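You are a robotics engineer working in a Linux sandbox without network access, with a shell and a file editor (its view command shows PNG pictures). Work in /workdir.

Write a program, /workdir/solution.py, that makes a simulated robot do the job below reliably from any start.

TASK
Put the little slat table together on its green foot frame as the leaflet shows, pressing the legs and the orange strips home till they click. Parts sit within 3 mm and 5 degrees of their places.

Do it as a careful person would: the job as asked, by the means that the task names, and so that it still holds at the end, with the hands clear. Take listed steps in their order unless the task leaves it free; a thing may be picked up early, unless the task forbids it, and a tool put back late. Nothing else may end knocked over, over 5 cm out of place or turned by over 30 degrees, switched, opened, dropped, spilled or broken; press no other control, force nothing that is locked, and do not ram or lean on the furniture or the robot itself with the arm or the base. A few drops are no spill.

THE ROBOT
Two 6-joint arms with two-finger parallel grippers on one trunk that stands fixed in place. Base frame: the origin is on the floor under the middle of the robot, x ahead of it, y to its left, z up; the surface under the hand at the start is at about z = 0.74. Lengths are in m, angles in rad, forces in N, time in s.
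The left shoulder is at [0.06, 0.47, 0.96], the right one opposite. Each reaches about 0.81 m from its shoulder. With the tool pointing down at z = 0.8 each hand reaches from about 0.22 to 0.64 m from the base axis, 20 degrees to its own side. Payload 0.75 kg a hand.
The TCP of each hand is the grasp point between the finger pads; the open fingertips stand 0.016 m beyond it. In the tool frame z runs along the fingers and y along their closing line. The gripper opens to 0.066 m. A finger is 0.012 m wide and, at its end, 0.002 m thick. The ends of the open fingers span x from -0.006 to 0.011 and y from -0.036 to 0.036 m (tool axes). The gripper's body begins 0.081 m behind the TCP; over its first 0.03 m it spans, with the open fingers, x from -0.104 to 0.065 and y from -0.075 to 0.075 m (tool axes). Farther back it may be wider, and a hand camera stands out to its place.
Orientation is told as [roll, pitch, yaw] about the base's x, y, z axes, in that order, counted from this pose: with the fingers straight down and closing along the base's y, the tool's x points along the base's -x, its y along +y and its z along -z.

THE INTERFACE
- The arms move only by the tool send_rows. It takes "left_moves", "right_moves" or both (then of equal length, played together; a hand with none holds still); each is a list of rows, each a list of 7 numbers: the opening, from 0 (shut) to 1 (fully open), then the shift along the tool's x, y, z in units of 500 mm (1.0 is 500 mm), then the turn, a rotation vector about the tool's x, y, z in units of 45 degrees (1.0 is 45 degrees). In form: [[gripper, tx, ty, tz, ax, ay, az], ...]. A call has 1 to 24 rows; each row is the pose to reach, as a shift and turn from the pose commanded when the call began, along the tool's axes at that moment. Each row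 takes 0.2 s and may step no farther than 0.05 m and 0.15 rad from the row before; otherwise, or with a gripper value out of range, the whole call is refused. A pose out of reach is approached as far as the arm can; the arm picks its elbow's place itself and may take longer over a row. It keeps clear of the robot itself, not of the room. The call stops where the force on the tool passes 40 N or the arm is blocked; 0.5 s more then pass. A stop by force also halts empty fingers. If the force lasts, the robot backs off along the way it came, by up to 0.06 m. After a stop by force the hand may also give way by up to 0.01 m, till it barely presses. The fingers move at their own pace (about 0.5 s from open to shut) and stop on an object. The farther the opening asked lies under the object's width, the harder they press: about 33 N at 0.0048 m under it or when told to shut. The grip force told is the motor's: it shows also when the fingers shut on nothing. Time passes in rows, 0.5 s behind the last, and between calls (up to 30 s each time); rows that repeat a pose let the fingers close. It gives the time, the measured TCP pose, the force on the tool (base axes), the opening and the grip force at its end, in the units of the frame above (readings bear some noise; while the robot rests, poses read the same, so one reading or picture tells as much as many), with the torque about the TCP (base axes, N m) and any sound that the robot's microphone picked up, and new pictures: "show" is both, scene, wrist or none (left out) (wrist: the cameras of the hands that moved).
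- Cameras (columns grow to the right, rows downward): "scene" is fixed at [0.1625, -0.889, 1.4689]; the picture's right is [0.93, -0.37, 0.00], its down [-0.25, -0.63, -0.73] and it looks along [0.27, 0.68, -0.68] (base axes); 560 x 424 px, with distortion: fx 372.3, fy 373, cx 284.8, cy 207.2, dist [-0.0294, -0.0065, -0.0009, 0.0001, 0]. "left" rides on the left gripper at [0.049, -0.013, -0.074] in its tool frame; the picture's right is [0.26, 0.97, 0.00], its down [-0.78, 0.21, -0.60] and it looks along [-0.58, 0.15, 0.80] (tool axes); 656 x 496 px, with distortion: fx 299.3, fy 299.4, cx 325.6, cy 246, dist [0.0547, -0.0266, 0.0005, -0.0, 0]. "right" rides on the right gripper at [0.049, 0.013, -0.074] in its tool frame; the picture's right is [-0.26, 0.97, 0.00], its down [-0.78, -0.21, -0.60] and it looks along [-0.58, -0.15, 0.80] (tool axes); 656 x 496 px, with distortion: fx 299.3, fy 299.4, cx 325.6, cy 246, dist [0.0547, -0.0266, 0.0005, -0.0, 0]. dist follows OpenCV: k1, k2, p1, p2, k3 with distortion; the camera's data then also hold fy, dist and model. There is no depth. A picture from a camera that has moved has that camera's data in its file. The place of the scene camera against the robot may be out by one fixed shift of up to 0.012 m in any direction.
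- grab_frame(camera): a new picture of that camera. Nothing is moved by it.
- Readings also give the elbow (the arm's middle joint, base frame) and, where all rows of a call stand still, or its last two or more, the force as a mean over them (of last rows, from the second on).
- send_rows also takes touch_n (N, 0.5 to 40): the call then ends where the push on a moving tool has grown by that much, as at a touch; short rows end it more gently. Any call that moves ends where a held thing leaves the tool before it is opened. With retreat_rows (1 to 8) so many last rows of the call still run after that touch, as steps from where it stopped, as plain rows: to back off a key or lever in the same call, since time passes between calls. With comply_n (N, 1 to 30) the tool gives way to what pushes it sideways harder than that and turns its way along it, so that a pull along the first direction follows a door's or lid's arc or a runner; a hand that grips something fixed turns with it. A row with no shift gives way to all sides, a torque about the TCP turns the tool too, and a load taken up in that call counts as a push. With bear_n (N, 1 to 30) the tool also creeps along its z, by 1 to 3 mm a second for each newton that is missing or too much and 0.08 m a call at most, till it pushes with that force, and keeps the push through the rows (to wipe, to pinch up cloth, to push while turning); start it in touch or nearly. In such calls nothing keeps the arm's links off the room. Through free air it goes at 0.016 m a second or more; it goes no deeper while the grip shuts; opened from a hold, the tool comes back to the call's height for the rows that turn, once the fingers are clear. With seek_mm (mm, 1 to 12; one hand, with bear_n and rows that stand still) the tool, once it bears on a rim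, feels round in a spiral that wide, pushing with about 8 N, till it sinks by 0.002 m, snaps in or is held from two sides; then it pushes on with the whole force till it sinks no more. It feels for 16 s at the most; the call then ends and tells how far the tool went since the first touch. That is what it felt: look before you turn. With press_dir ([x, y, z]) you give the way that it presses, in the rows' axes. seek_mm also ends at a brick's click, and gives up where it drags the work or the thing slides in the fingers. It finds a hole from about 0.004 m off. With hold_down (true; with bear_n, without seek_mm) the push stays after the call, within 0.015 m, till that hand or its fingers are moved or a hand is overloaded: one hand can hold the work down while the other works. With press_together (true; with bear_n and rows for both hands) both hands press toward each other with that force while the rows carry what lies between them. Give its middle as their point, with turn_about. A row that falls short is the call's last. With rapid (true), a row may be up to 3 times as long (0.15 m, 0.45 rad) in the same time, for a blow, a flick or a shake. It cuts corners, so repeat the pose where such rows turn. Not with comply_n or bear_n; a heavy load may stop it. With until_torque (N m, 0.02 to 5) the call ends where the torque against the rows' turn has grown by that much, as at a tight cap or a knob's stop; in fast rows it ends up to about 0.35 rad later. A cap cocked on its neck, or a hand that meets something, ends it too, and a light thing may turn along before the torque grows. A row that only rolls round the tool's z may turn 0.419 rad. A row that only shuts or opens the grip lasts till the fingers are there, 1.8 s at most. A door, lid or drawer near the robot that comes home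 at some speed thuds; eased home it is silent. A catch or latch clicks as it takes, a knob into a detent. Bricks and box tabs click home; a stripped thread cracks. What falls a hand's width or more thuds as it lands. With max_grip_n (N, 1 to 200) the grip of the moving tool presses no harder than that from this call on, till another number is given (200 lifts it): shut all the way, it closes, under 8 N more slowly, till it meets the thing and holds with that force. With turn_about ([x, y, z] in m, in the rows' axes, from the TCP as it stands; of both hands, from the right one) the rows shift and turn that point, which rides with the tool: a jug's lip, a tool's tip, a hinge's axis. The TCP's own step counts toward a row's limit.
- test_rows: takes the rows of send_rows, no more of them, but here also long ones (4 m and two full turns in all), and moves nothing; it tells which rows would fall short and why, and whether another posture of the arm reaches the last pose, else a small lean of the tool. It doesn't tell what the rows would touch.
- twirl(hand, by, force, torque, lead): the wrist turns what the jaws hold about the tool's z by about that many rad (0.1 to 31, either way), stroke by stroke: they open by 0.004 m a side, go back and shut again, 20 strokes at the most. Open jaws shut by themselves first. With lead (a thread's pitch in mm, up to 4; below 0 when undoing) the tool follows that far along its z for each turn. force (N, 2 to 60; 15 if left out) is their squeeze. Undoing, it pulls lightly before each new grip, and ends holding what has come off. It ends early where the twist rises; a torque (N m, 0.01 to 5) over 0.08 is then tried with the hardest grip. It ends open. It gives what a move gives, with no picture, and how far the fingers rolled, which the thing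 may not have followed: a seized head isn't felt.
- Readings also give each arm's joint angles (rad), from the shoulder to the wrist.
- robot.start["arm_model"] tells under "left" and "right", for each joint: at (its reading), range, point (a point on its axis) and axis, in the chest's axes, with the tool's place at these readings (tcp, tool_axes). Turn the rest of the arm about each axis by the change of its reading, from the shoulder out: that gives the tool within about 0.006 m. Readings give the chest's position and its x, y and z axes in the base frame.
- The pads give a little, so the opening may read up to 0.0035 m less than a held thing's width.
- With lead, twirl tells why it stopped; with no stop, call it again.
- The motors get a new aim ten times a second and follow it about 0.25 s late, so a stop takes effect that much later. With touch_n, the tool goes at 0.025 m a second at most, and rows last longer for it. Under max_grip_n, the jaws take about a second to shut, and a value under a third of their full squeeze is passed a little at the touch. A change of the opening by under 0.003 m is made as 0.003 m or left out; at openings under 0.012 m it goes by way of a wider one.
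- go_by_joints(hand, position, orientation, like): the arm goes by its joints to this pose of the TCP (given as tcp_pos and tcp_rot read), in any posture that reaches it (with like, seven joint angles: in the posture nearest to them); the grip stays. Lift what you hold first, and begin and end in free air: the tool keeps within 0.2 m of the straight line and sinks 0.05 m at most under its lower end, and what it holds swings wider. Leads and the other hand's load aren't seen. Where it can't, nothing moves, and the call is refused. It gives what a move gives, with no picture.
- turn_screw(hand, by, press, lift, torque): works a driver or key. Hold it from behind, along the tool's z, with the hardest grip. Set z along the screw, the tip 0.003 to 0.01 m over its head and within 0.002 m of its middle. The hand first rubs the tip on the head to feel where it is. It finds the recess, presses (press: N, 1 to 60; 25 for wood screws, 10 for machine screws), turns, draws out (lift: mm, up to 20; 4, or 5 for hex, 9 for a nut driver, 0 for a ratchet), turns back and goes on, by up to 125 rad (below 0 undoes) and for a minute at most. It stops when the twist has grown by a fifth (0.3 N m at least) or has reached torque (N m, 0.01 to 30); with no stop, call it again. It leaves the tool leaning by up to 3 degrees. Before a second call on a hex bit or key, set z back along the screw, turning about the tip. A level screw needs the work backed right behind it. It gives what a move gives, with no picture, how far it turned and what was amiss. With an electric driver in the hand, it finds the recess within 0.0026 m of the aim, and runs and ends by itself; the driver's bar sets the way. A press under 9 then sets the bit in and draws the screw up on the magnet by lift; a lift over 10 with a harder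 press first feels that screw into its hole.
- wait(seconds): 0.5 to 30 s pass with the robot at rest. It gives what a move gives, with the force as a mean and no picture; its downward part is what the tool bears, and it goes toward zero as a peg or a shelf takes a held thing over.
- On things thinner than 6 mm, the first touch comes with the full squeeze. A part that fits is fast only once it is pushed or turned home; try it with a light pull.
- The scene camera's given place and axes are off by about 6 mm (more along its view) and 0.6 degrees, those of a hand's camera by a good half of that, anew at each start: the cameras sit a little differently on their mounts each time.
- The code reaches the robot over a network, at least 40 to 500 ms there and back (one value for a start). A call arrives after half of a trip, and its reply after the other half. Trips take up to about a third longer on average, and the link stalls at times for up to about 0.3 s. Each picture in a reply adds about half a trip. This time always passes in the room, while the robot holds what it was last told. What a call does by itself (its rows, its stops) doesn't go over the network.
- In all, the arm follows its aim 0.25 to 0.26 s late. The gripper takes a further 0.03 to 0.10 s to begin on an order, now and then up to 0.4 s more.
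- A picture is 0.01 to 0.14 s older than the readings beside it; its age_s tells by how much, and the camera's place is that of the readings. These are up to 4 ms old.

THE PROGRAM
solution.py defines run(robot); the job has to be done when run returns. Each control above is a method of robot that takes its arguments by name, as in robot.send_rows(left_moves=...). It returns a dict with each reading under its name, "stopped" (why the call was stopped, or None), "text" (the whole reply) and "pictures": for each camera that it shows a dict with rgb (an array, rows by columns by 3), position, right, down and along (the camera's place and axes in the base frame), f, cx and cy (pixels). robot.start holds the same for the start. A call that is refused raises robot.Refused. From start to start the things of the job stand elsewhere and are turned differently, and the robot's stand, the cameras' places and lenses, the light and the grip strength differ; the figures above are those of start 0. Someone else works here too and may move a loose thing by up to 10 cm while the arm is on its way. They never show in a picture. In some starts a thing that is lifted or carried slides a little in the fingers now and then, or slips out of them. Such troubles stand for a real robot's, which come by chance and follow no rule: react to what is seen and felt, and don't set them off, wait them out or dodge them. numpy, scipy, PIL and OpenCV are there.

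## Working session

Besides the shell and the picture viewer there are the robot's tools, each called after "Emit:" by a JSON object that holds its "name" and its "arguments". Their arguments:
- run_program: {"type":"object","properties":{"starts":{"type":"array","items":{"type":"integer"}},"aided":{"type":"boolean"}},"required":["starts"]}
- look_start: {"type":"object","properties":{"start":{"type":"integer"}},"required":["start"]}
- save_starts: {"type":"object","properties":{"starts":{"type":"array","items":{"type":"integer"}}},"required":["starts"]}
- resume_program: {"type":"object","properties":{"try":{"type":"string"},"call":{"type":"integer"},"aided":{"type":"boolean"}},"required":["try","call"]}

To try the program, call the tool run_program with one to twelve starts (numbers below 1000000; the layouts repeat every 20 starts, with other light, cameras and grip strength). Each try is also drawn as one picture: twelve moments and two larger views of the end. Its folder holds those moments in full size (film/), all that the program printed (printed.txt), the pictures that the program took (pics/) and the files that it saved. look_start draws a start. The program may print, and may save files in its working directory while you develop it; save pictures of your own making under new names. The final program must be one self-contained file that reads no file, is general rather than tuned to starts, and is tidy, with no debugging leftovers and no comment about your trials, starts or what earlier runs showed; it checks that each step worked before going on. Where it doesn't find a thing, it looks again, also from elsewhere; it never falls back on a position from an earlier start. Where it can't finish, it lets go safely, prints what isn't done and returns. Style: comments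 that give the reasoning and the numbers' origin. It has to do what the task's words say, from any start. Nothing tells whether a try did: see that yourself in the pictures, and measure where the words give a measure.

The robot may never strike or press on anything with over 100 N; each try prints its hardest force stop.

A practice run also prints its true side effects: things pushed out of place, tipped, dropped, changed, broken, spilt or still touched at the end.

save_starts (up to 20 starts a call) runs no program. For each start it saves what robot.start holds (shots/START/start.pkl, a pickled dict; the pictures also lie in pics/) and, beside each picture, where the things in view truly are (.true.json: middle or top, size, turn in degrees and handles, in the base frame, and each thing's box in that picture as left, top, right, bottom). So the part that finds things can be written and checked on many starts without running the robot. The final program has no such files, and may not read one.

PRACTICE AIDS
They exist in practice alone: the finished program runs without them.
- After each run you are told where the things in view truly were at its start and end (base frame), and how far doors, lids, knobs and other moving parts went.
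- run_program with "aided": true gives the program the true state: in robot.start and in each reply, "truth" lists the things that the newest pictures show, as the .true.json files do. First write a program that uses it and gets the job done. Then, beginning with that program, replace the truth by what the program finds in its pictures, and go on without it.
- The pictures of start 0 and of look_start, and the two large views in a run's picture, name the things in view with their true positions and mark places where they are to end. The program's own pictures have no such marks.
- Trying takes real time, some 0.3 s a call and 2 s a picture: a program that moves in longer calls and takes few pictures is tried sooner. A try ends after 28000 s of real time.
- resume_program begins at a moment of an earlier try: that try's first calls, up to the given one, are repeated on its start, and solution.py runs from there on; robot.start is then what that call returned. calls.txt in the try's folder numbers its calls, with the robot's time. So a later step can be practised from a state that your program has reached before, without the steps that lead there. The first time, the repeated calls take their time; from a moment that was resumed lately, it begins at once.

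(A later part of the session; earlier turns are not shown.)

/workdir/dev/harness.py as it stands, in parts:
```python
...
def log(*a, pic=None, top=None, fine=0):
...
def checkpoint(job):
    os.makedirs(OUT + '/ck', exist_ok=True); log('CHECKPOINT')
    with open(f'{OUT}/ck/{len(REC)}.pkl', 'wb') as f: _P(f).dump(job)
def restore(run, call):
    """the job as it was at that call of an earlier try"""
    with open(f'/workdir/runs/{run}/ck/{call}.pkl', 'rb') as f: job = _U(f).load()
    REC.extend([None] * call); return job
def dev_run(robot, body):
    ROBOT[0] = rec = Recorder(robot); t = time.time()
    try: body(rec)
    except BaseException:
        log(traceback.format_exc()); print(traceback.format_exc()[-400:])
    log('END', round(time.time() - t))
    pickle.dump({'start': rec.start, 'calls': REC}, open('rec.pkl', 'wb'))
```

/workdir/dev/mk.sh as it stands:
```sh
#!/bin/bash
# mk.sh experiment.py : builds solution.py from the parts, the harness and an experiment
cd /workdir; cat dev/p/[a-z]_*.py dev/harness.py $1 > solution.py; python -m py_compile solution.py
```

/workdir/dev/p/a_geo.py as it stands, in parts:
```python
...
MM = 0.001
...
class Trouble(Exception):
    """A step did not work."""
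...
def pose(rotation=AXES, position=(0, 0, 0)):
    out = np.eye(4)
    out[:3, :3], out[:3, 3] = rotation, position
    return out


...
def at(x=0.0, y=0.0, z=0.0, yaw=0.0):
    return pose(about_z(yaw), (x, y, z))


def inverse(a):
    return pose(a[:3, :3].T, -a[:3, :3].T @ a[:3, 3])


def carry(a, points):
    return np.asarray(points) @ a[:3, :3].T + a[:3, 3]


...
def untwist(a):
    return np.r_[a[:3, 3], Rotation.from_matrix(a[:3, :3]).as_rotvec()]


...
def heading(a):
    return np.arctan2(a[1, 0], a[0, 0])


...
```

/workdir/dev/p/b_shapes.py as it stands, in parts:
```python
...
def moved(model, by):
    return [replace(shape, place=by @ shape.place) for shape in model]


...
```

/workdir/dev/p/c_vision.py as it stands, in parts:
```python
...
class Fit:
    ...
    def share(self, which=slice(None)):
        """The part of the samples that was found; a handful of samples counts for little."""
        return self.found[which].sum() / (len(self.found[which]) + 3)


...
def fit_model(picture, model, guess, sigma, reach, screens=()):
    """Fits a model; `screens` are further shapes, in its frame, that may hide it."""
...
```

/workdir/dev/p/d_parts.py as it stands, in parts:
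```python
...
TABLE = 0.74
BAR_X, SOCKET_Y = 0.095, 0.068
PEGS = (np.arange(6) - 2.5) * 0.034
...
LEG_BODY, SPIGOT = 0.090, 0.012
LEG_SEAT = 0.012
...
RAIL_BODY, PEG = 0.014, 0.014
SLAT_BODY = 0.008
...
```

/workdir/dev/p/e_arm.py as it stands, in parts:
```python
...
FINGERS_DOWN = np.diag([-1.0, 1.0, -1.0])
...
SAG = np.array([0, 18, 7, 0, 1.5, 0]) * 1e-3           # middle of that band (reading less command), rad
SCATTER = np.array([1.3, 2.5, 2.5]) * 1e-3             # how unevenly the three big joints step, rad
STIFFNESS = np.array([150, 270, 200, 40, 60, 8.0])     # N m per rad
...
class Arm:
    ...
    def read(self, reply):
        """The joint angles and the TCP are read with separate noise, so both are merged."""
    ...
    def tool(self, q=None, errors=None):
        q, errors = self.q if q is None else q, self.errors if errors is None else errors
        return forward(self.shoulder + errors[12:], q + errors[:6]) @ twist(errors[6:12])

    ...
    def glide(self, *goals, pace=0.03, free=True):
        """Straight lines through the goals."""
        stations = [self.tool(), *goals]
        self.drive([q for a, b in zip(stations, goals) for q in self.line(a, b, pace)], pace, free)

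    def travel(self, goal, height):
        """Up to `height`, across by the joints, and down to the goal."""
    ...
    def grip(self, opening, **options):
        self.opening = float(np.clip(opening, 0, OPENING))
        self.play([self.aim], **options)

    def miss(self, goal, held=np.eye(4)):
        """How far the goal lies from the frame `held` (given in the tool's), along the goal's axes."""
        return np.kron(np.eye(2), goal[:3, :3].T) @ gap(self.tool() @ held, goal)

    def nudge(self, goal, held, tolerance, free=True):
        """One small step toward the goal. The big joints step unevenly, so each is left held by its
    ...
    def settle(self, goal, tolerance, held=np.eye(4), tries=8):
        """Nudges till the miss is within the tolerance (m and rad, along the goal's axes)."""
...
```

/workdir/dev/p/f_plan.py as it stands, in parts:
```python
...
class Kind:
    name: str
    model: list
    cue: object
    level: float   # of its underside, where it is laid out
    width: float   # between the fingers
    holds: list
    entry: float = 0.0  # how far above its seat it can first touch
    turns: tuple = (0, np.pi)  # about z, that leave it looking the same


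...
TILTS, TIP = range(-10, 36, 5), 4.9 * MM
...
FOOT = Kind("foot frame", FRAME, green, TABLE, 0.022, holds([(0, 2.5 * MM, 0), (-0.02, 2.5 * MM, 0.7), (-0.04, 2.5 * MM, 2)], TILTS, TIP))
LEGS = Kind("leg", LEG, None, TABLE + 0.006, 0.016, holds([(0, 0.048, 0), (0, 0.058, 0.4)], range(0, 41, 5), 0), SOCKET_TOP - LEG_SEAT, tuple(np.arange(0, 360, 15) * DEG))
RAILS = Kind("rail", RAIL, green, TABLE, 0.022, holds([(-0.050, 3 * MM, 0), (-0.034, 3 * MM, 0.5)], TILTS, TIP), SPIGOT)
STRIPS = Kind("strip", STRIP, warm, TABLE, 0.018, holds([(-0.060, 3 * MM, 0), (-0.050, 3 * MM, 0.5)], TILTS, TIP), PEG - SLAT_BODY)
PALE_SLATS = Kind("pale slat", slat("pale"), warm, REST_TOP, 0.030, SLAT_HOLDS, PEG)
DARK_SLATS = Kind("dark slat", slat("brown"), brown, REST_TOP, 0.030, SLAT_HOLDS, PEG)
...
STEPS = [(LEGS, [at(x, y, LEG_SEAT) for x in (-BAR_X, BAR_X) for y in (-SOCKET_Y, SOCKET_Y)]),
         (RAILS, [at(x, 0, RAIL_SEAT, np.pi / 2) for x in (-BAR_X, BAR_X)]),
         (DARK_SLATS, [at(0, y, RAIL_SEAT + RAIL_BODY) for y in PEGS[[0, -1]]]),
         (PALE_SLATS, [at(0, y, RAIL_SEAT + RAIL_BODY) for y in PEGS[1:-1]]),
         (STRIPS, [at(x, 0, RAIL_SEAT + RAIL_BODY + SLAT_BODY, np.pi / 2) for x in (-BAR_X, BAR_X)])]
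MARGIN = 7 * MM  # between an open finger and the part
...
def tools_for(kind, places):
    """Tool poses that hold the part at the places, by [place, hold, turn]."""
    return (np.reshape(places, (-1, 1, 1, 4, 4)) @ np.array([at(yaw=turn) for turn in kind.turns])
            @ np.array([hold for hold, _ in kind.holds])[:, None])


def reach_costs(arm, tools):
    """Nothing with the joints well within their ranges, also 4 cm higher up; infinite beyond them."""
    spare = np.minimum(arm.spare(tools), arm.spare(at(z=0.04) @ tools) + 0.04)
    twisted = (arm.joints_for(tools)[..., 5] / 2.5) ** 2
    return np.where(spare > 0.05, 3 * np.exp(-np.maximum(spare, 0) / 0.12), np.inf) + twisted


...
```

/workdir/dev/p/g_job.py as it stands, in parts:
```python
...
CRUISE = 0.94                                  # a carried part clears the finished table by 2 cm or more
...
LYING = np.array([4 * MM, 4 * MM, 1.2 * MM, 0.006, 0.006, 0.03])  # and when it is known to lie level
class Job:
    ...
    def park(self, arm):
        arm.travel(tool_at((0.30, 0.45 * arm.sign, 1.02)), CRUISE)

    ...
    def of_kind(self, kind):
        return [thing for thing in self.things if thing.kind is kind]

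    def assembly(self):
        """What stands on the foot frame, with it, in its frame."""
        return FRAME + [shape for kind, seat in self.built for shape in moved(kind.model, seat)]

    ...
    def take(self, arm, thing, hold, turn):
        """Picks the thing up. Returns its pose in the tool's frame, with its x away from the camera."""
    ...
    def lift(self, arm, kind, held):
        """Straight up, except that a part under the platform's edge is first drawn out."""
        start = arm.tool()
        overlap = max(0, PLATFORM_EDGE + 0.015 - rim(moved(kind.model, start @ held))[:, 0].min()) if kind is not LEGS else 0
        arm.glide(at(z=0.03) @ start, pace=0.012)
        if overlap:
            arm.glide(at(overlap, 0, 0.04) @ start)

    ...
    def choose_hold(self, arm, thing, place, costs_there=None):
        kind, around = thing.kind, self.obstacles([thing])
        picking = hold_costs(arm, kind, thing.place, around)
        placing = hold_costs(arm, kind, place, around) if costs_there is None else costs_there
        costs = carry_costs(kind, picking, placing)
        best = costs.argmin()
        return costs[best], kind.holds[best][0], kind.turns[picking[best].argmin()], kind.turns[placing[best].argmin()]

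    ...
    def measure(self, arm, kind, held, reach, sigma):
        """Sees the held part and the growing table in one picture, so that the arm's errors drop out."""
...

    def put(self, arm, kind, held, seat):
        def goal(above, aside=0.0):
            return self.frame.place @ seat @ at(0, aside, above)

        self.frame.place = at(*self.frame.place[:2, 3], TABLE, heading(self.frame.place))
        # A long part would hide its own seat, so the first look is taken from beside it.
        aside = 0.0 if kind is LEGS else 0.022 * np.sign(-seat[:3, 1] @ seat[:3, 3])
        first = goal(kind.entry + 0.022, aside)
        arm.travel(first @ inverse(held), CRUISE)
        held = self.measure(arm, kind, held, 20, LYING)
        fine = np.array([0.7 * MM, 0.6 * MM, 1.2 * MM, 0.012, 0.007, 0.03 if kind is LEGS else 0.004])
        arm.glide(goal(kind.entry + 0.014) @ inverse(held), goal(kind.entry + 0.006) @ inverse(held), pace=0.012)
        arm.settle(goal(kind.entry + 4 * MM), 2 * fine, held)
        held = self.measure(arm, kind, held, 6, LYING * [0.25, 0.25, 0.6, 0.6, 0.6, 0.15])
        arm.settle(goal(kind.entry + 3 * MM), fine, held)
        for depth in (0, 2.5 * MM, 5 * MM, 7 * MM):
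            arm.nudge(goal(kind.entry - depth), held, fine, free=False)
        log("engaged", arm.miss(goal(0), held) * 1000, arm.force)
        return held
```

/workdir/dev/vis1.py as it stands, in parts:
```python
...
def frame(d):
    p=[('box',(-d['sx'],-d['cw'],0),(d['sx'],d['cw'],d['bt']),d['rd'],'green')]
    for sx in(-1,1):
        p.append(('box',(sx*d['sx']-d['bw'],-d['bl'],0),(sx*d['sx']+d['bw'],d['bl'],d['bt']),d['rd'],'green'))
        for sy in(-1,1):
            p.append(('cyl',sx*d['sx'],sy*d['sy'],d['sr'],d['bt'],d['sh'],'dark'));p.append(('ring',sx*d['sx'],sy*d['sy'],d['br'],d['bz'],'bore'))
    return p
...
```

View /workdir/start0/pics/000_scene.png

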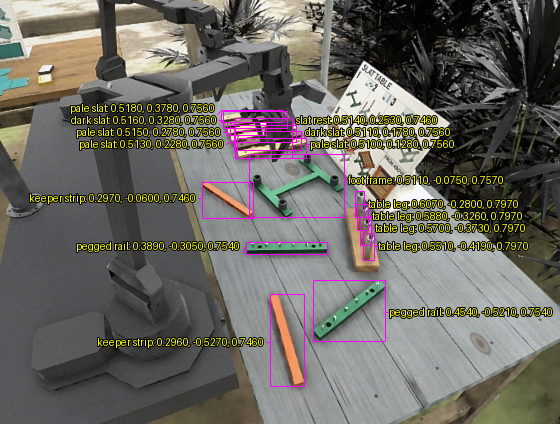

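```bash
cd /workdir; ls runs/013_start112 runs/013_start112/ck; head -5 runs/013_start112/calls.txt; tail -5 runs/013_start112/calls.txt; tail -50 runs/013_start112/log.txt | cut -c1-220; cat dev/off.py dev/mm.py dev/ev.py
```

```text
runs/013_start112:
calls.txt
ck
dbg
drive.pkl
film
film.png
log.txt
pics
printed.txt
rec.pkl
solution.py

runs/013_start112/ck:
179.pkl
1 1.0 s send_rows
2 2.1 s go_by_joints
3 6.9 s send_rows
4 8.0 s send_rows
5 9.2 s go_by_joints
175 322.4 s send_rows
176 323.8 s send_rows
177 324.3 s grab_frame
178 325.7 s send_rows
179 327.4 s send_rows
#118 PICK leg 0.3142248139989901 
#121 look leg 78 0.91 [0.9 -0.2 0.8 -0.2 1.8 -0.0] [011]
#124   nudge [0 0 1] step [0.0 0.0 14.8 -4.5 -15.1 3.7] err [-0.3 0.4 -4.7 -4.3 4.5 -4.2] miss [-0.9 0.4 1.1 -9.3 0.9 7.1] 
#125   nudge [0 0 1] step [0.0 0.0 3.9 5.0 -3.7 3.5] err [0.3 0.0 3.0 0.5 -3.4 -0.8] miss [-1.8 -0.8 -0.5 -6.2 2.8 0.6] 
#126 look leg 79 0.89 [-0.1 -0.0 0.4 -1.6 0.4 -0.0] [012]
#127 gripped 0.0146 [-1.9 -0.8 -0.9 -4.6 1.9 -5.3] 
#130 measure leg 54 0.89 156 0.7 [0.9 1.2 0.2 0.5 -1.1 -3.2] [013]
#132   nudge [0 0 0] step [0.0 0.0 0.0 -9.6 -2.4 15.0] err [-1.2 0.4 -0.2 -2.1 2.2 1.9] miss [0.8 1.0 -0.3 7.3 1.0 8.1] 
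#133 measure leg 55 0.9 144 0.71 [0.1 -0.1 -0.7 -0.8 -0.6 2.5] [014]
#134   nudge [0 1 0] step [0.0 3.9 0.0 4.5 -3.8 -8.5] err [-0.4 3.7 -1.0 2.5 -5.8 -3.9] miss [-1.0 -0.3 1.6 2.6 8.8 1.5] 
#135   nudge [0 0 1] step [0.0 0.0 -7.1 -1.6 14.3 2.7] err [0.3 1.9 -2.6 -2.3 0.3 0.8] miss [-0.4 0.4 0.2 5.4 1.9 3.1] 
#136   nudge [0 1 0] step [0.0 5.2 0.0 1.7 -2.1 -0.3] err [-0.0 3.6 -1.0 1.5 2.6 0.5] miss [1.0 -0.4 1.8 2.4 -6.4 4.4] 
#137   nudge [0 0 0] step [0.0 0.0 0.0 -1.4 -3.9 -0.9] err [-0.1 2.2 -2.5 0.4 3.9 -4.3] miss [0.4 -0.1 -0.3 4.2 -6.0 -1.0] 
#138   nudge [0 0 1] step [0.0 0.0 10.7 -0.2 -16.9 4.2] err [-0.2 -0.1 -10.5 -0.0 14.3 -2.3] miss [-0.2 0.1 -2.9 4.1 -3.4 1.1] 
#139   nudge [0 0 1] step [0.0 0.0 17.9 0.6 -24.3 1.6] err [0.1 0.3 -17.3 -1.1 19.9 -0.5] miss [-1.1 0.2 -4.7 4.3 0.0 2.0] 
#139 engaged [-1.1 0.2 -19.7 4.3 0.0 2.0] [0.8 0.2 1.9] 
#140 down [-0.9 -0.1 -4.7 -0.2 2.4 -2.7] [-0.3 -0.3 1.7] 
#141 down [-0.8 0.2 -2.6 -1.3 2.0 -0.1] [-4.1 -4.1 5.2] 
#142 push 5 [-0.8 0.3 -2.6 -1.6 1.9 1.1] [-1.5 -1.5 5.3] 
#143 SOUND ['heard: snap'] 
#143 push 10 [-0.4 0.3 -1.8 -0.5 -2.5 -0.4] [-3.6 -3.4 12.6] 
#144 push 15 [0.1 0.3 -1.2 -1.7 -4.9 1.0] [1.3 0.7 19.1] 
#145 push 20 [0.5 0.3 -0.7 -2.3 -4.4 1.3] [1.6 1.8 21.1] 
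#146 push 25 [0.8 0.3 1.1 -2.2 -3.4 1.4] [5.8 6.2 21.6] 
#148 measure leg 55 0.59 97 0.73 [0.1 -0.3 -0.1 0.3 0.1 -0.5] [015]
#150 PICK leg 0.1992270009870673 
#152 look leg 78 0.9 [0.7 -0.8 1.1 0.3 2.1 -0.0] [016]
#155   nudge [0 0 1] step [0.0 0.0 11.0 1.2 -11.1 1.2] err [-0.0 -0.1 -3.8 2.4 1.7 -0.5] miss [0.6 -0.3 1.1 1.7 3.3 -0.8] 
#156   nudge [0 0 1] step [0.0 0.0 4.1 -2.4 -1.9 0.5] err [-0.2 0.0 0.7 1.0 -1.8 -0.7] miss [-0.4 -0.1 -0.1 0.6 2.1 -0.0] 
#157 look leg 78 0.9 [0.0 0.3 0.2 -0.6 -1.6 0.0] [017]
#158 gripped 0.0146 [-0.2 0.6 -0.4 -3.6 0.5 2.1] 
#161 measure leg 50 0.85 225 0.69 [-0.7 -1.7 0.6 4.0 2.5 0.2] [018]
#163 measure leg 50 0.77 199 0.74 [0.1 1.1 0.7 1.4 0.5 0.9] [019]
#164   nudge [0 1 0] step [0.0 3.2 0.0 2.7 -8.7 -2.5] err [0.1 -3.1 5.3 -1.4 -7.6 -1.0] miss [-0.7 0.2 -0.3 -2.7 3.5 -2.6] 
#165   nudge [0 1 0] step [0.0 6.1 0.0 1.1 -1.8 1.0] err [-0.1 -2.8 -0.2 -1.0 1.5 -1.0] miss [-0.2 0.3 -1.5 -2.5 0.6 -2.5] 
#166   nudge [0 1 0] step [0.0 7.6 0.0 1.3 -4.9 1.0] err [-0.0 -6.2 7.3 0.9 -6.7 -1.3] miss [-0.2 -0.2 -1.3 -4.8 3.4 -2.1] 
#167   nudge [0 1 0] step [0.0 7.2 0.0 -0.9 -4.1 1.0] err [-0.1 -3.5 1.8 0.8 -0.8 -0.9] miss [-0.2 -0.1 -1.4 -4.8 2.7 -2.0] 
#168   nudge [0 1 0] step [0.0 6.4 0.0 -0.5 -3.9 0.6] err [0.2 -0.7 2.1 -0.3 1.2 -0.8] miss [1.0 0.1 0.2 -3.7 -2.2 -2.7] 
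#168 engaged [1.0 0.1 -14.8 -3.7 -2.2 -2.7] [-0.8 -1.8 0.6] 
#169 down [1.4 0.4 -3.6 -2.9 -1.7 -2.7] [1.1 -0.5 1.2] 
#170 down [0.9 0.7 -0.8 -1.0 -3.1 -3.6] [-3.4 -7.3 1.7] 
#171 push 5 [0.6 0.7 -0.7 -1.1 -1.7 -3.6] [0.8 4.6 10.0] 
#172 push 10 [0.9 0.5 -0.5 -2.5 0.9 -3.3] [2.5 4.8 13.8] 
#173 SOUND ['heard: snap'] 
#173 push 15 [2.2 0.4 0.6 -2.6 -4.0 -3.2] [1.4 4.2 17.3] 
#174 push 20 [2.1 0.5 0.7 -2.7 -3.4 -3.1] [0.4 1.4 19.9] 
#175 push 25 [2.7 0.5 2.2 -2.2 -6.5 -3.2] [3.3 7.1 22.3] 
#177 measure leg 49 0.58 135 0.68 [0.3 -1.3 -0.5 -0.9 -5.8 9.6] [020]
#179 CHECKPOINT 
#179 END 226 
"""offline helpers: load all parts + harness as a module, replay a record"""
import sys,types,glob,pickle,os,json
import numpy as np,cv2
def load(out='/workdir/v/off'):
    os.makedirs(out,exist_ok=True)
    for f in glob.glob(out+'/dbg/*')+glob.glob(out+'/log.txt'): os.remove(f)
    m=types.ModuleType('sol');sys.modules['sol']=m;m.OUT=out
    for f in sorted(glob.glob('/workdir/dev/p/[a-z]_*.py'))+['/workdir/dev/harness.py']:
        exec(compile(open(f).read(),f,'exec'),m.__dict__)
    return m
def replay(S,run,upto=10**9):
    S.REC.clear()
    rec=pickle.load(open(f'/workdir/runs/{run}/rec.pkl','rb'))
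    return S.Recorder(None,rec,min(upto,len(rec['calls'])))
def truth(s):
    allt={}
    for c in ['scene','left','right']:
        for x in json.load(open(f'/workdir/shots/{s%20}/pics/000_{c}.true.json'))['things']:
            allt[(x['name'],tuple(x['centre']))]=x
    return list(allt.values())
def tile(ims,cols,out):
    ims=list(ims)
    while len(ims)%cols: ims.append(ims[0]*0)
    cv2.imwrite(out,np.vstack([np.hstack(ims[i:i+cols]) for i in range(0,len(ims),cols)]))
import sys,cv2,numpy as np
# usage: mm.py out cols scale rot files...
out,cols,sc,rot=sys.argv[1],int(sys.argv[2]),float(sys.argv[3]),int(sys.argv[4])
ims=[]
for f in sys.argv[5:]:
    im=cv2.imread(f)
    if rot: im=im[::-1,::-1].copy()
    im=cv2.resize(im,(int(656*sc),int(496*sc)),interpolation=cv2.INTER_CUBIC if sc>=1 else cv2.INTER_AREA)
    cv2.putText(im,f.split('/')[-1][:-4],(5,18),0,0.6,(0,255,255),2)
    ims.append(im)
while len(ims)%cols: ims.append(ims[0]*0)
cv2.imwrite(out,np.vstack([np.hstack(ims[i:i+cols]) for i in range(0,len(ims),cols)]))
import sys;sys.path.insert(0,'/workdir/dev')
from off import *
NAME={'rail':'pegged rail','strip':'keeper strip','holder':'leg holder','frame':'foot frame','leg':'table leg'}
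def true_places(S,s):
    T=truth(s);out={}
    for x in T:
        yaw=x['yaw']+(90 if x['name'] in('pegged rail','keeper strip') else 0)
        out.setdefault(x['name'],[]).append(S.at(x['centre'][0],x['centre'][1],x['centre'][2]-x['size'][2]/2,yaw*S.DEG))
    L=out['table leg'];c=np.mean([p[:3,3] for p in L],0);out['leg holder']=[S.at(c[0],c[1],0.74,S.heading(L[0]))]
    return out
def err(S,tp,name,place):
    c=tp[NAME.get(name,name)];t=min(c,key=lambda p:np.linalg.norm(p[:2,3]-place[:2,3]))
    return (place[:2,3]-t[:2,3])*1000,((S.heading(place)-S.heading(t))/S.DEG+90)%180-90,t
```

```bash
cd /workdir; python - <<'E'
import re
s=open('dev/p/g_job.py').read()
a=s.index("    def put(self, arm, kind, held, seat):")
s=s[:a]+'''    def put(self, arm, kind, held, seat):
        """Lowers the held part till its holes, or a leg's foot, have engaged."""
        def goal(above, aside=0.0):
            return self.frame.place @ seat @ at(0, aside, above)

        self.frame.place = at(*self.frame.place[:2, 3], TABLE, heading(self.frame.place))
        # A long part would hide its own seat, so the first look is taken from beside it.
        aside = 0.0 if kind is LEGS else 0.022 * np.sign(-seat[:3, 1] @ seat[:3, 3])
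        arm.travel(goal(kind.entry + 0.022, aside) @ inverse(held), CRUISE)
        held = self.measure(arm, kind, held, 20, LYING)
        fine = np.array([0.7 * MM, 0.6 * MM, 1.2 * MM, 0.012, 0.009, 0.03 if kind is LEGS else 0.005])
        for attempt in range(4):
            arm.glide(goal(kind.entry + 0.014) @ inverse(held), goal(kind.entry + 0.006) @ inverse(held), pace=0.012)
            arm.settle(goal(kind.entry + 4 * MM), 2 * fine, held)
            held = self.measure(arm, kind, held, 6, LYING * [0.25, 0.25, 0.6, 0.6, 0.6, 0.15])
            arm.settle(goal(kind.entry + 3 * MM), fine, held)
            log("hover", arm.miss(goal(kind.entry), held) * 1000)
            for depth in np.linspace(0, kind.depth, 4):
                arm.nudge(goal(kind.entry - depth), held, fine, free=False)
            log("engaged", arm.miss(goal(kind.entry), held) * 1000, arm.force)
            held = self.measure(arm, kind, held, 8, LYING * [0.5, 0.5, 0.6, 0.6, 0.6, 0.3])
            holes = carry(inverse(goal(kind.entry)) @ arm.tool() @ held, kind.holes) - kind.holes
            log("holes", holes.ravel() * 1000)
            if holes[:, 2].max() < -2 * MM:
                return held
        raise Trouble(f"the {kind.name} does not go onto its seat")

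    def inspect(self, arm, kind, seat):
        """How the part lies on its seat: the offsets of its two ends."""
        picture = arm.picture()
        camera = arm.camera(picture)
        part = moved(kind.model, seat)
        base = fit_model(picture, self.assembly(), inverse(camera) @ self.frame.place, LYING, 12, part)
        self.frame.place = camera @ base.pose
        fit = fit_model(picture, kind.model, base.pose @ seat, [2 * MM, 2 * MM, 4 * MM, 0.03, 0.04, 0.02], 12, moved(self.assembly(), inverse(seat)))
        off = carry(inverse(base.pose @ seat) @ fit.pose, kind.holes) - kind.holes
        log("inspect", kind.name, len(base.found), round(base.share(), 2), len(fit.found), round(fit.share(), 2), off.ravel() * 1000, pic=(picture, base, fit))
        return off
'''
open('dev/p/g_job.py','w').write(s)
s=open('dev/p/f_plan.py').read()
s=s.replace('''    turns: tuple = (0, np.pi)  # about z, that leave it looking the same
''','''    depth: float = 0.0  # how much lower it is let go
    span: float = 0.0   # from its middle to its outer holes
    turns: tuple = (0, np.pi)  # about z, that leave it looking the same

    @property
    def holes(self):
        return np.array([[-self.span, 0, 0], [self.span, 0, 0]])
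''')
s=s.replace("SOCKET_TOP - LEG_SEAT, tuple(","SOCKET_TOP - LEG_SEAT, 8 * MM, 0, tuple(")
s=s.replace("TILTS, TIP), SPIGOT)","TILTS, TIP), SPIGOT, 8 * MM, SOCKET_Y)")
s=s.replace("TILTS, TIP), PEG - SLAT_BODY)","TILTS, TIP), PEG - SLAT_BODY, 5 * MM, PEGS[-1])")
s=s.replace("SLAT_HOLDS, PEG)","SLAT_HOLDS, PEG, 7 * MM, BAR_X)")
open('dev/p/f_plan.py','w').write(s)
s=open('dev/p/e_arm.py').read()
s=s.replace("SCATTER = np.array([1.3, 2.5, 2.5]) * 1e-3 ","SCATTER = np.array([1.3, 2.5, 4.0]) * 1e-3 ")
open('dev/p/e_arm.py','w').write(s)
E
cat > dev/x4.py <<'E'
def tr(arm, names):
    for x in arm.reply.get('truth', []) if isinstance(arm.reply.get('truth'), list) else arm.reply.get('truth', {}).get('things', []):
        if any(n in x['name'] for n in names): log('   truth', x['name'], np.array(x['centre']) * 1000, x.get('yaw'), x.get('size'))
def body(robot):
    job=restore('013_start112',179)
    arm=job.right;kind,seats=STEPS[1]
    seats=sorted(seats,key=lambda s:-np.linalg.norm((job.frame.place@s)[:2,3]-arm.shoulder[:2]))
    for seat in seats:
        place=job.frame.place@seat
        thing,(cost,hold,turn,t2)=min(((t,job.choose_hold(arm,t,place,reach_costs(arm,tools_for(kind,place)[0]))) for t in job.of_kind(kind)),key=lambda c:c[1][0])
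        log('PICK',kind.name,cost,untwist(hold@inverse(pose(FINGERS_DOWN)))*1000)
        held=job.take(arm,thing,hold,turn);job.lift(arm,kind,held);job.things.remove(thing)
        st=seat@at(yaw=t2);held=job.put(arm,kind,held,st)
        arm.grip(kind.width+2*MARGIN);arm.glide(at(z=.035)@arm.tool())
        job.inspect(arm,kind,st);tr(arm,['rail','frame','leg'])
        job.built.append((kind,seat))
        checkpoint(job)
def run(robot): dev_run(robot, body)
E
dev/mk.sh dev/x4.py
```

```text
(no output)
```

Emit:
{"name": "resume_program", "arguments": {"try": "013_start112", "call": 179, "aided": true}}

```text
start 112: the program ran to its end; ended at 396 s after 44 calls; force stops 0; side effects: none; picture: runs/015_start112/film.png
truly, at the start (base frame, m): foot frame middle [0.492, 0.028, 0.757], turned -63.0 degrees; pegged rail middle [0.358, -0.154, 0.754], turned -90.0 degrees; pegged rail middle [0.371, -0.259, 0.754], turned -87.0 degrees; dark slat middle [0.401, 0.417, 0.756], turned -7.0 degrees; pale slat middle [0.407, 0.467, 0.756], turned -7.0 degrees; pale slat middle [0.394, 0.367, 0.756], turned -7.0 degrees; pale slat middle [0.388, 0.318, 0.756], turned -7.0 degrees; pale slat middle [0.376, 0.219, 0.756], turned -7.0 degrees; dark slat middle [0.382, 0.268, 0.756], turned -7.0 degrees; table leg middle [0.559, -0.2, 0.797], turned -97.0 degrees; table leg middle [0.553, -0.25, 0.797], turned -97.0 degrees; table leg middle [0.547, -0.299, 0.797], turned -97.0 degrees; table leg middle [0.541, -0.349, 0.797], turned -97.0 degrees; keeper strip middle [0.335, -0.199, 0.746], turned -88.0 degrees; keeper strip middle [0.428, -0.406, 0.746], turned -20.0 degrees; slat rest middle [0.391, 0.343, 0.746], turned -97.0 degrees
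truly, at the end (base frame, m): foot frame middle [0.413, 0.017, 0.757], turned -30.0 degrees; pegged rail middle [0.494, -0.031, 0.856], turned -30.0 degrees; pegged rail middle [0.331, 0.065, 0.856], turned -30.0 degrees; dark slat middle [0.401, 0.417, 0.756], turned -7.0 degrees; pale slat middle [0.407, 0.467, 0.756], turned -7.0 degrees; pale slat middle [0.394, 0.367, 0.756], turned -7.0 degrees; pale slat middle [0.388, 0.318, 0.756], turned -7.0 degrees; pale slat middle [0.376, 0.219, 0.756], turned -7.0 degrees; dark slat middle [0.382, 0.268, 0.756], turned -7.0 degrees; table leg middle [0.529, 0.028, 0.803], turned -45.0 degrees; table leg middle [0.296, 0.007, 0.803], turned -61.0 degrees; table leg middle [0.46, -0.089, 0.803], turned -90.0 degrees; keeper strip middle [0.335, -0.199, 0.746], turned -88.0 degrees; keeper strip middle [0.428, -0.406, 0.746], turned -20.0 degrees; slat rest middle [0.391, 0.343, 0.746], turned -97.0 degrees; leg holder middle [0.549, -0.275, 0.753], turned -97.0 degrees
```

```bash
cd /workdir; cut -c1-200 runs/015_start112/log.txt; python dev/mm.py v/a.png 3 0.7 0 runs/015_start112/dbg/00[3-8].jpg
```

```text
#179 PICK rail 0.5284382232273334 [-48.0 0.0 19.9 0.0 -87.3 0.0] 
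#181 look rail 230 0.95 [0.3 0.0 1.0 -0.1 -3.7 -1.5] [001]
#184   nudge [0 1 0] step [0.0 7.9 0.0 3.0 -6.8 -0.4] err [-0.2 2.1 0.2 -1.1 -4.0 1.0] miss [0.3 -0.1 -0.9 2.4 1.2 -0.1] 
#185   nudge [0 0 0] step [0.0 0.0 0.0 0.9 1.4 -0.9] err [0.0 -0.3 -0.4 8.7 2.2 -4.5] miss [-0.9 -0.2 -0.7 2.8 -5.3 -2.4] 
#186 look rail 283 0.84 [0.1 0.1 -0.6 -6.1 -0.7 0.8] [002]
#187 gripped 0.0211 [-0.5 0.0 0.1 8.3 -3.7 -1.5] 
#190 measure rail 257 0.72 177 0.84 [0.3 -0.3 0.9 2.6 -6.2 -0.7] [003]
#192   nudge [0 0 0] step [0.0 0.0 0.0 0.2 -8.2 -0.2] err [0.2 0.3 5.2 0.9 -5.0 0.3] miss [0.4 -0.4 1.4 3.9 4.3 0.6] 
#193 measure rail 258 0.73 148 0.76 [0.1 -0.2 -0.5 0.3 -0.9 -1.3] [004]
#193 hover [0.0 -0.2 -3.0 9.7 3.6 -0.3] 
#194   nudge [0 1 0] step [0.0 5.2 0.0 -0.5 -2.5 0.8] err [-0.4 5.2 0.7 0.7 -1.7 -0.1] miss [0.4 -0.1 3.4 7.5 -2.9 0.9] 
#195   nudge [0 0 0] step [0.0 0.0 0.0 0.4 -2.2 -0.6] err [0.0 0.2 0.6 -0.4 1.0 0.6] miss [0.3 -0.1 0.9 7.6 -2.4 0.9] 
#196   nudge [0 1 0] step [0.0 3.1 0.0 0.3 -3.2 -0.7] err [-0.2 0.5 0.0 -0.3 -0.5 0.1] miss [-0.1 0.1 0.3 7.8 -2.3 0.6] 
#197   nudge [0 1 0] step [0.0 4.0 0.0 0.7 -2.1 -0.4] err [0.3 6.1 -2.3 -0.7 2.7 1.0] miss [0.5 -0.3 3.1 5.4 -10.4 0.8] 
#197 engaged [0.5 -0.3 11.1 5.4 -10.4 0.8] [-6.7 -6.1 0.2] 
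#198 measure rail 258 0.67 121 0.8 [-0.1 0.7 -0.5 -0.0 -2.0 -1.7] [005]
#198 holes [-1.0 -0.1 -10.1 -1.0 0.0 -11.3] 
#201 inspect rail 190 0.76 230 0.88 [0.3 0.4 0.1 0.3 1.1 -0.2] [006]
#201    truth foot frame [413.0 17.0 757.0] -30.0 [0.216, 0.2, 0.034] 
#201    truth pegged rail [494.0 -31.0 856.0] -30.0 [0.022, 0.204, 0.028] 
#201    truth pegged rail [371.0 -259.0 754.0] -87.0 [0.022, 0.204, 0.028] 
#201    truth table leg [529.0 28.0 803.0] -45.0 [0.016, 0.016, 0.102] 
#201    truth table leg [365.0 124.0 803.0] -16.0 [0.016, 0.016, 0.102] 
#201    truth table leg [296.0 7.0 803.0] -61.0 [0.016, 0.016, 0.102] 
#201    truth table leg [460.0 -89.0 803.0] -90.0 [0.016, 0.016, 0.102] 
#201    truth leg holder [549.0 -275.0 753.0] -97.0 [0.2, 0.055, 0.026] 
#201 CHECKPOINT 
#201 PICK rail 0.41892265981414195 [-46.6 0.0 19.2 0.0 0.0 0.0] 
#203 look rail 283 0.95 [0.5 0.4 1.3 -0.9 -3.9 0.0] [007]
#206   nudge [1 1 0] step [-4.0 10.0 0.0 0.3 -7.0 -7.1] err [3.9 0.8 0.7 -1.3 -1.8 8.0] miss [-0.7 -0.9 -0.4 -0.5 0.5 -3.0] 
#207 look rail 279 0.84 [0.6 -0.1 -0.4 -8.3 -1.6 0.4] [008]
#208 gripped 0.0211 [-1.4 -0.6 -0.5 8.6 -3.7 -0.4] 
#211 measure rail 257 0.76 298 0.76 [-1.0 -0.4 1.0 1.9 -1.0 3.6] [009]
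#213   nudge [0 1 0] step [0.0 -7.4 0.0 4.7 -4.4 2.5] err [-0.0 1.7 2.4 5.7 -4.7 -1.1] miss [-0.2 -1.2 1.6 -12.3 -2.1 -0.4] 
#214 measure rail 257 0.79 183 0.67 [0.1 0.1 -0.7 0.9 1.8 -1.4] [010]
#215   nudge [0 0 0] step [0.0 0.0 0.0 -6.4 0.9 3.2] err [-0.1 -0.7 3.5 -0.6 -3.0 -2.8] miss [0.1 0.1 0.7 -2.1 -1.3 -2.9] 
#215 hover [0.1 0.1 -2.3 -2.1 -1.3 -2.9] 
#216   nudge [0 1 0] step [0.0 4.0 0.0 0.8 -2.8 2.6] err [-0.5 1.9 0.8 0.5 1.5 -2.0] miss [0.7 0.2 1.4 -3.0 -6.7 -1.5] 
#217   nudge [0 0 0] step [0.0 0.0 0.0 0.8 -3.1 1.2] err [0.1 0.2 0.2 0.2 3.7 -1.7] miss [0.9 -0.1 -1.0 -3.9 -7.8 -2.0] 
#218   nudge [0 1 0] step [0.0 6.6 0.0 -0.4 -8.0 1.8] err [0.1 -1.1 0.9 0.3 -1.3 -1.6] miss [-0.3 -0.2 -0.5 -4.0 -4.8 -1.9] 
#219   nudge [0 1 0] step [0.0 5.2 0.0 -0.6 -2.1 1.8] err [-0.3 -0.5 -0.3 0.8 1.3 -1.5] miss [-0.1 -0.0 -0.5 -4.0 -8.3 -1.2] 
#219 engaged [-0.1 -0.0 7.5 -4.0 -8.3 -1.2] [-1.7 -2.0 0.3] 
#220 measure rail 257 0.81 159 0.68 [0.2 0.4 0.0 1.0 0.1 -0.8] [011]
#220 holes [-0.3 0.1 -6.9 -0.3 0.3 -8.2] 
#223 inspect rail 252 0.71 235 0.87 [1.1 -0.1 -0.1 1.1 0.2 -0.1] [012]
#223    truth foot frame [413.0 17.0 757.0] -30.0 [0.216, 0.2, 0.034] 
#223    truth pegged rail [494.0 -31.0 856.0] -30.0 [0.022, 0.204, 0.028] 
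#223    truth pegged rail [331.0 65.0 856.0] -30.0 [0.022, 0.204, 0.028] 
#223    truth table leg [529.0 28.0 803.0] -45.0 [0.016, 0.016, 0.102] 
#223    truth table leg [365.0 124.0 803.0] -16.0 [0.016, 0.016, 0.102] 
#223    truth table leg [296.0 7.0 803.0] -61.0 [0.016, 0.016, 0.102] 
#223    truth table leg [460.0 -89.0 803.0] -90.0 [0.016, 0.016, 0.102] 
#223 CHECKPOINT 
#223 END 80 
```

View /workdir/v/a.png

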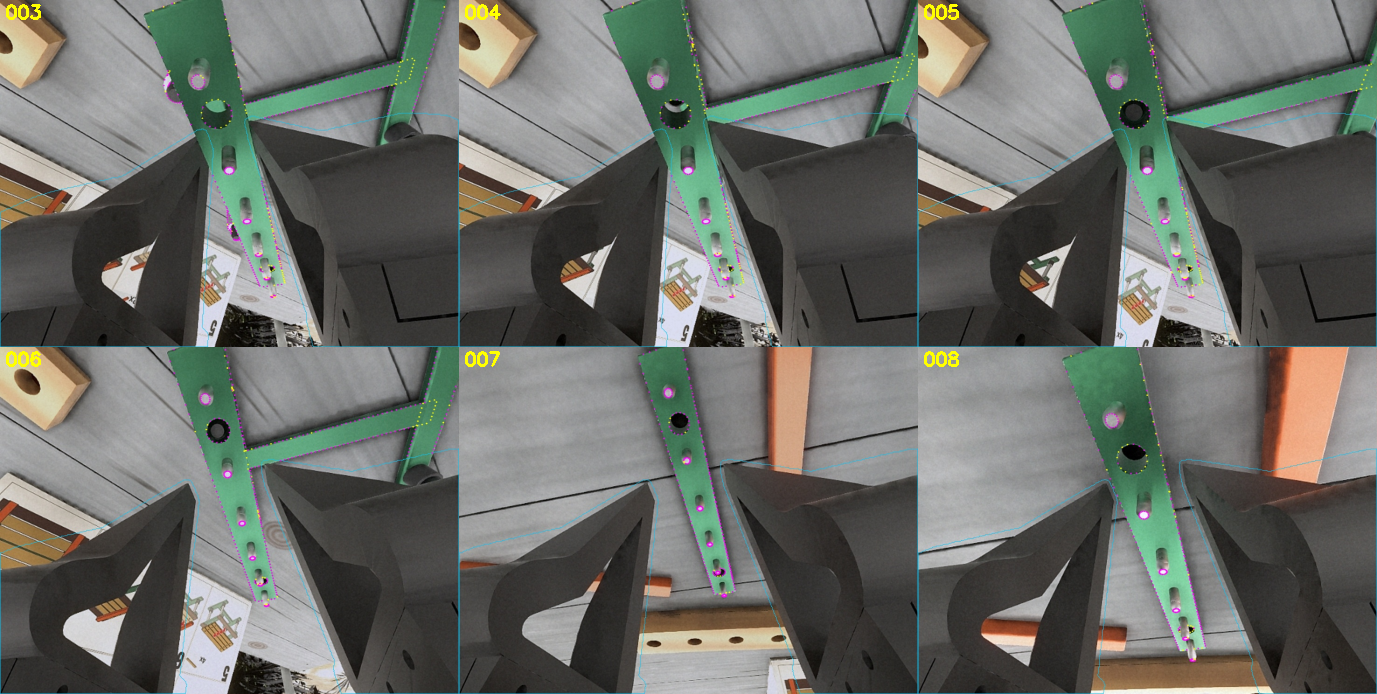

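```bash
cd /workdir; cat > dev/x5.py <<'E'
def tr(arm, names):
    for x in arm.reply.get('truth', []) if isinstance(arm.reply.get('truth'), list) else arm.reply.get('truth', {}).get('things', []):
        if any(n in x['name'] for n in names) and x['centre'][2]>.8: log('   truth', x['name'], np.array(x['centre']) * 1000, x.get('yaw'), x.get('size'))
def body(robot):
    job=restore('015_start112',223)
    job.park(job.right)
    for kind,seats in STEPS[2:4]:
      arm=job.left
      seats=sorted(seats,key=lambda s:-np.linalg.norm((job.frame.place@s)[:2,3]-arm.shoulder[:2]))
      for seat in seats:
        place=job.frame.place@seat
        thing,(cost,hold,turn,t2)=min(((t,job.choose_hold(arm,t,place,reach_costs(arm,tools_for(kind,place)[0]))) for t in job.of_kind(kind)),key=lambda c:c[1][0])
        log('PICK',kind.name,cost,untwist(hold@inverse(pose(FINGERS_DOWN)))*1000)
        held=job.take(arm,thing,hold,turn);job.lift(arm,kind,held);job.things.remove(thing)
        st=seat@at(yaw=t2);held=job.put(arm,kind,held,st)
        arm.grip(kind.width+2*MARGIN);arm.glide(at(z=.035)@arm.tool())
        job.inspect(arm,kind,st)
        job.built.append((kind,seat))
        checkpoint(job)
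    tr(arm,['slat','rail'])
def run(robot): dev_run(robot, body)
E
dev/mk.sh dev/x5.py
```

```text
(no output)
```

Emit:
{"name": "resume_program", "arguments": {"try": "015_start112", "call": 223, "aided": true}}

```text
start 112: the program ran to its end; ended at 671 s after 188 calls; force stops 0; side effects: none; picture: runs/016_start112/film.png
truly, at the start (base frame, m): foot frame middle [0.492, 0.028, 0.757], turned -63.0 degrees; pegged rail middle [0.358, -0.154, 0.754], turned -90.0 degrees; pegged rail middle [0.371, -0.259, 0.754], turned -87.0 degrees; dark slat middle [0.401, 0.417, 0.756], turned -7.0 degrees; pale slat middle [0.407, 0.467, 0.756], turned -7.0 degrees; pale slat middle [0.394, 0.367, 0.756], turned -7.0 degrees; pale slat middle [0.388, 0.318, 0.756], turned -7.0 degrees; pale slat middle [0.376, 0.219, 0.756], turned -7.0 degrees; dark slat middle [0.382, 0.268, 0.756], turned -7.0 degrees; table leg middle [0.559, -0.2, 0.797], turned -97.0 degrees; table leg middle [0.553, -0.25, 0.797], turned -97.0 degrees; table leg middle [0.547, -0.299, 0.797], turned -97.0 degrees; table leg middle [0.541, -0.349, 0.797], turned -97.0 degrees; keeper strip middle [0.335, -0.199, 0.746], turned -88.0 degrees; keeper strip middle [0.428, -0.406, 0.746], turned -20.0 degrees; slat rest middle [0.391, 0.343, 0.746], turned -97.0 degrees
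truly, at the end (base frame, m): foot frame middle [0.41, 0.016, 0.757], turned -29.0 degrees; pegged rail middle [0.493, -0.031, 0.856], turned -29.0 degrees; pegged rail middle [0.328, 0.063, 0.856], turned -29.0 degrees; dark slat middle [0.368, -0.059, 0.861], turned -29.0 degrees; pale slat middle [0.386, -0.029, 0.861], turned -29.0 degrees; pale slat middle [0.418, 0.03, 0.861], turned -30.0 degrees; pale slat middle [0.402, 0.0, 0.861], turned -30.0 degrees; pale slat middle [0.436, 0.06, 0.861], turned -29.0 degrees; dark slat middle [0.453, 0.091, 0.861], turned -29.0 degrees; table leg middle [0.526, 0.029, 0.803], turned -43.0 degrees; table leg middle [0.36, 0.122, 0.803], turned -15.0 degrees; keeper strip middle [0.335, -0.199, 0.746], turned -88.0 degrees; keeper strip middle [0.428, -0.406, 0.746], turned -20.0 degrees; slat rest middle [0.391, 0.343, 0.746], turned -97.0 degrees; table leaflet middle [0.781, 0.008, 0.873], turned -91.0 degrees; leg holder middle [0.549, -0.275, 0.753], turned -97.0 degrees
```

```bash
cd /workdir; grep -v nudge runs/016_start112/log.txt | cut -c1-170; grep -c nudge runs/016_start112/log.txt
```

```text
#225 PICK dark slat 0.72159243861605 [-63.2 0.0 17.8 0.0 87.3 0.0] 
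#227 look dark slat 166 0.68 [0.2 0.9 -1.0 -0.0 -5.7 -3.5] [001]
#231 look dark slat 161 0.62 [-0.5 0.4 -0.4 0.1 1.1 0.8] [002]
#232 gripped 0.0289 [0.0 -0.3 0.4 -1.2 -2.4 3.0] 
#236 measure dark slat 147 0.85 346 0.62 [0.2 1.2 1.8 -2.5 1.0 0.5] [003]
#238 measure dark slat 147 0.83 274 0.67 [0.1 -0.7 0.5 -1.4 0.4 0.4] [004]
#246 hover [1.3 -0.5 -0.9 5.5 -4.5 0.0] 
#250 engaged [0.8 -0.3 9.6 -0.4 -6.6 0.4] [-3.2 5.8 -0.8] 
#251 measure dark slat 147 0.8 284 0.72 [0.5 -0.0 -0.7 -1.0 -3.6 -2.3] [005]
#251 holes [-0.7 0.0 -8.2 -0.7 0.6 -9.2] 
#254 inspect dark slat 434 0.77 163 0.86 [-0.7 0.3 -0.3 -0.7 0.6 0.1] [006]
#254 CHECKPOINT 
#254 PICK dark slat 0.4884794655478711 [-63.2 0.0 17.8 0.0 87.3 0.0] 
#256 look dark slat 225 0.71 [0.5 1.0 0.5 -0.8 -5.2 -2.9] [007]
#260 look dark slat 160 0.65 [-0.8 0.8 -0.5 0.1 1.7 -0.4] [008]
#261 gripped 0.0289 [0.5 -0.3 -0.0 0.7 1.1 2.0] 
#264 measure dark slat 147 0.72 160 0.81 [0.0 1.8 1.2 1.3 1.2 2.6] [009]
#266 measure dark slat 147 0.75 153 0.88 [0.3 -0.2 0.2 -1.2 -1.0 0.5] [010]
#272 hover [-0.4 -0.3 -2.7 2.7 -1.0 -0.1] 
#276 engaged [-1.0 0.5 5.8 2.1 -6.7 0.1] [-1.3 1.1 1.8] 
#277 measure dark slat 147 0.82 127 0.85 [0.2 -0.3 -0.2 -0.4 -1.9 -0.7] [011]
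#277 holes [1.0 -0.3 -4.8 1.0 -0.1 -6.5] 
#280 inspect dark slat 263 0.74 163 0.89 [0.6 -0.2 0.4 0.6 0.5 0.0] [012]
#280 CHECKPOINT 
#280 PICK pale slat 0.3702656884465225 [-63.2 0.0 17.8 0.0 87.3 0.0] 
#282 look pale slat 166 0.72 [0.0 0.7 -1.1 -0.1 -5.6 -0.3] [013]
#286 look pale slat 162 0.73 [-0.3 0.4 -1.0 0.3 1.5 -0.8] [014]
#287 gripped 0.0289 [-0.1 -0.5 1.1 2.3 -3.4 -4.7] 
#291 measure pale slat 149 0.78 388 0.73 [-0.6 0.2 2.1 1.7 1.5 -0.1] [015]
#294 measure pale slat 149 0.78 390 0.59 [0.4 -0.0 -0.3 -0.3 -3.3 2.2] [016]
#297 hover [-0.4 0.4 -4.2 0.6 2.4 0.6] 
#301 engaged [1.3 -0.4 9.6 -9.4 -16.8 0.3] [-3.9 6.5 0.1] 
#302 measure pale slat 149 0.76 401 0.61 [0.1 -0.5 -0.0 -3.5 -2.5 -3.3] [017]
#302 holes [-0.9 0.2 -7.9 -1.0 0.8 -11.8] 
#305 inspect pale slat 651 0.63 161 0.81 [0.8 -0.6 0.5 0.8 0.0 0.3] [018]
#305 CHECKPOINT 
#305 PICK pale slat 0.41977303246379905 [-63.2 0.0 17.8 0.0 87.3 0.0] 
#307 look pale slat 166 0.76 [0.3 1.1 0.1 -0.2 -5.6 -3.2] [019]
#315 look pale slat 162 0.79 [-0.2 0.4 -0.7 0.4 1.1 -0.1] [020]
#316 gripped 0.0289 [-0.6 -1.4 1.0 3.7 1.1 -2.8] 
#319 measure pale slat 149 0.75 500 0.54 [-0.4 -0.3 2.6 4.6 4.4 5.2] [021]
#324 measure pale slat 149 0.7 460 0.56 [-0.0 -0.0 -0.4 -0.3 -0.7 -1.4] [022]
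#325 hover [-0.6 -0.2 -2.4 -3.0 5.2 -2.3] 
#329 engaged [-1.2 -0.1 6.3 -6.3 0.1 -2.3] [2.8 -4.6 0.6] 
#330 measure pale slat 149 0.78 437 0.58 [0.4 -0.2 0.2 -0.1 -0.3 -0.3] [023]
#330 holes [0.8 0.0 -6.5 0.8 0.6 -6.7] 
#333 inspect pale slat 747 0.63 163 0.89 [0.7 -0.1 -0.4 0.7 0.4 -0.2] [024]
#333 CHECKPOINT 
#333 PICK pale slat 0.2910501445285044 [-63.2 0.0 17.8 0.0 87.3 0.0] 
#335 look pale slat 162 0.89 [-0.3 1.1 0.4 -0.2 -4.3 1.3] [025]
#340 look pale slat 164 0.86 [-0.0 0.4 -1.6 0.3 0.4 0.2] [026]
#342 gripped 0.0289 [-0.2 -0.1 -0.8 0.5 -0.2 -1.1] 
#345 measure pale slat 148 0.67 462 0.58 [1.0 -0.8 3.0 1.0 -0.3 1.1] [027]
#349 measure pale slat 147 0.79 495 0.6 [-0.8 0.6 -0.7 -1.5 2.6 0.5] [028]
#356 hover [0.2 -0.2 -2.9 -3.4 -0.8 0.4] 
#360 engaged [0.7 -0.6 8.6 -9.1 -13.3 -0.1] [-4.9 6.5 0.0] 
#361 measure pale slat 147 0.81 508 0.59 [-0.3 -0.0 -0.1 -0.3 -0.1 0.1] [029]
#361 holes [-0.4 0.6 -7.4 -0.4 0.6 -9.5] 
#364 inspect pale slat 677 0.59 161 0.89 [-0.3 0.8 -0.6 -0.3 0.5 -0.1] [030]
#364 CHECKPOINT 
#364 PICK pale slat 1.0231947070642329 [-66.0 0.0 18.4 0.0 -87.3 0.0] 
#366 look pale slat 157 0.66 [0.4 0.2 0.3 -0.2 -3.4 2.7] [031]
#370 look pale slat 165 0.77 [0.3 0.5 -0.6 0.3 -0.6 -0.9] [032]
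#371 gripped 0.0289 [0.6 -0.2 -0.1 -0.7 0.4 1.8] 
#374 measure pale slat 150 0.54 380 0.58 [0.2 -0.3 2.2 -0.7 2.8 3.5] [033]
#376 measure pale slat 150 0.56 313 0.53 [0.4 -0.0 0.6 -0.7 2.1 0.4] [034]
#381 hover [0.1 -0.2 -2.0 0.6 -1.0 -1.2] 
#385 engaged [0.0 -0.2 8.0 -4.5 -12.4 -0.1] [-3.1 3.6 -0.4] 
#386 measure pale slat 147 0.55 351 0.56 [0.1 -0.2 -0.5 -3.6 -0.2 -3.0] [035]
#386 holes [0.0 -0.3 -6.1 -0.0 0.2 -1.9] 
#388 measure pale slat 146 0.44 307 0.5 [-0.4 -0.4 -0.3 -1.3 -1.6 0.1] [036]
#393 hover [-0.5 0.0 -3.6 11.1 -4.9 -3.5] 
#397 engaged [-0.4 0.1 5.7 -7.7 -10.9 -0.9] [0.0 -0.3 -0.9] 
#398 measure pale slat 147 0.54 341 0.62 [0.8 0.3 -0.1 -1.3 -4.5 -1.9] [037]
#398 holes [0.3 -0.9 -3.7 0.3 -0.4 -1.2] 
#400 measure pale slat 147 0.51 318 0.67 [-0.4 0.1 -0.1 0.0 -0.1 0.5] [038]
#403 hover [-0.2 0.2 -3.7 0.8 -0.1 -2.2] 
#407 engaged [-0.7 -0.1 6.5 -2.9 -8.0 -1.6] [-1.2 1.2 1.0] 
#408 measure pale slat 147 0.56 355 0.64 [-0.2 0.2 0.1 -0.6 0.8 0.4] [039]
#408 holes [1.0 -0.2 -5.4 1.0 0.3 -3.7] 
#411 inspect pale slat 550 0.55 216 0.83 [0.3 0.3 -1.2 0.3 1.0 -0.2] [040]
#411 CHECKPOINT 
#411    truth pegged rail [493.0 -31.0 856.0] -29.0 [0.022, 0.204, 0.028] 
#411    truth pegged rail [328.0 63.0 856.0] -29.0 [0.022, 0.204, 0.028] 
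#411    truth dark slat [368.0 -59.0 861.0] -29.0 [0.24, 0.03, 0.008] 
#411    truth pale slat [386.0 -29.0 861.0] -29.0 [0.24, 0.03, 0.008] 
#411    truth pale slat [418.0 30.0 861.0] -30.0 [0.24, 0.03, 0.008] 
#411    truth pale slat [402.0 0.0 861.0] -30.0 [0.24, 0.03, 0.008] 
#411    truth pale slat [436.0 60.0 861.0] -29.0 [0.24, 0.03, 0.008] 
#411    truth dark slat [453.0 91.0 861.0] -29.0 [0.24, 0.03, 0.008] 
#411 END 346 
88
```

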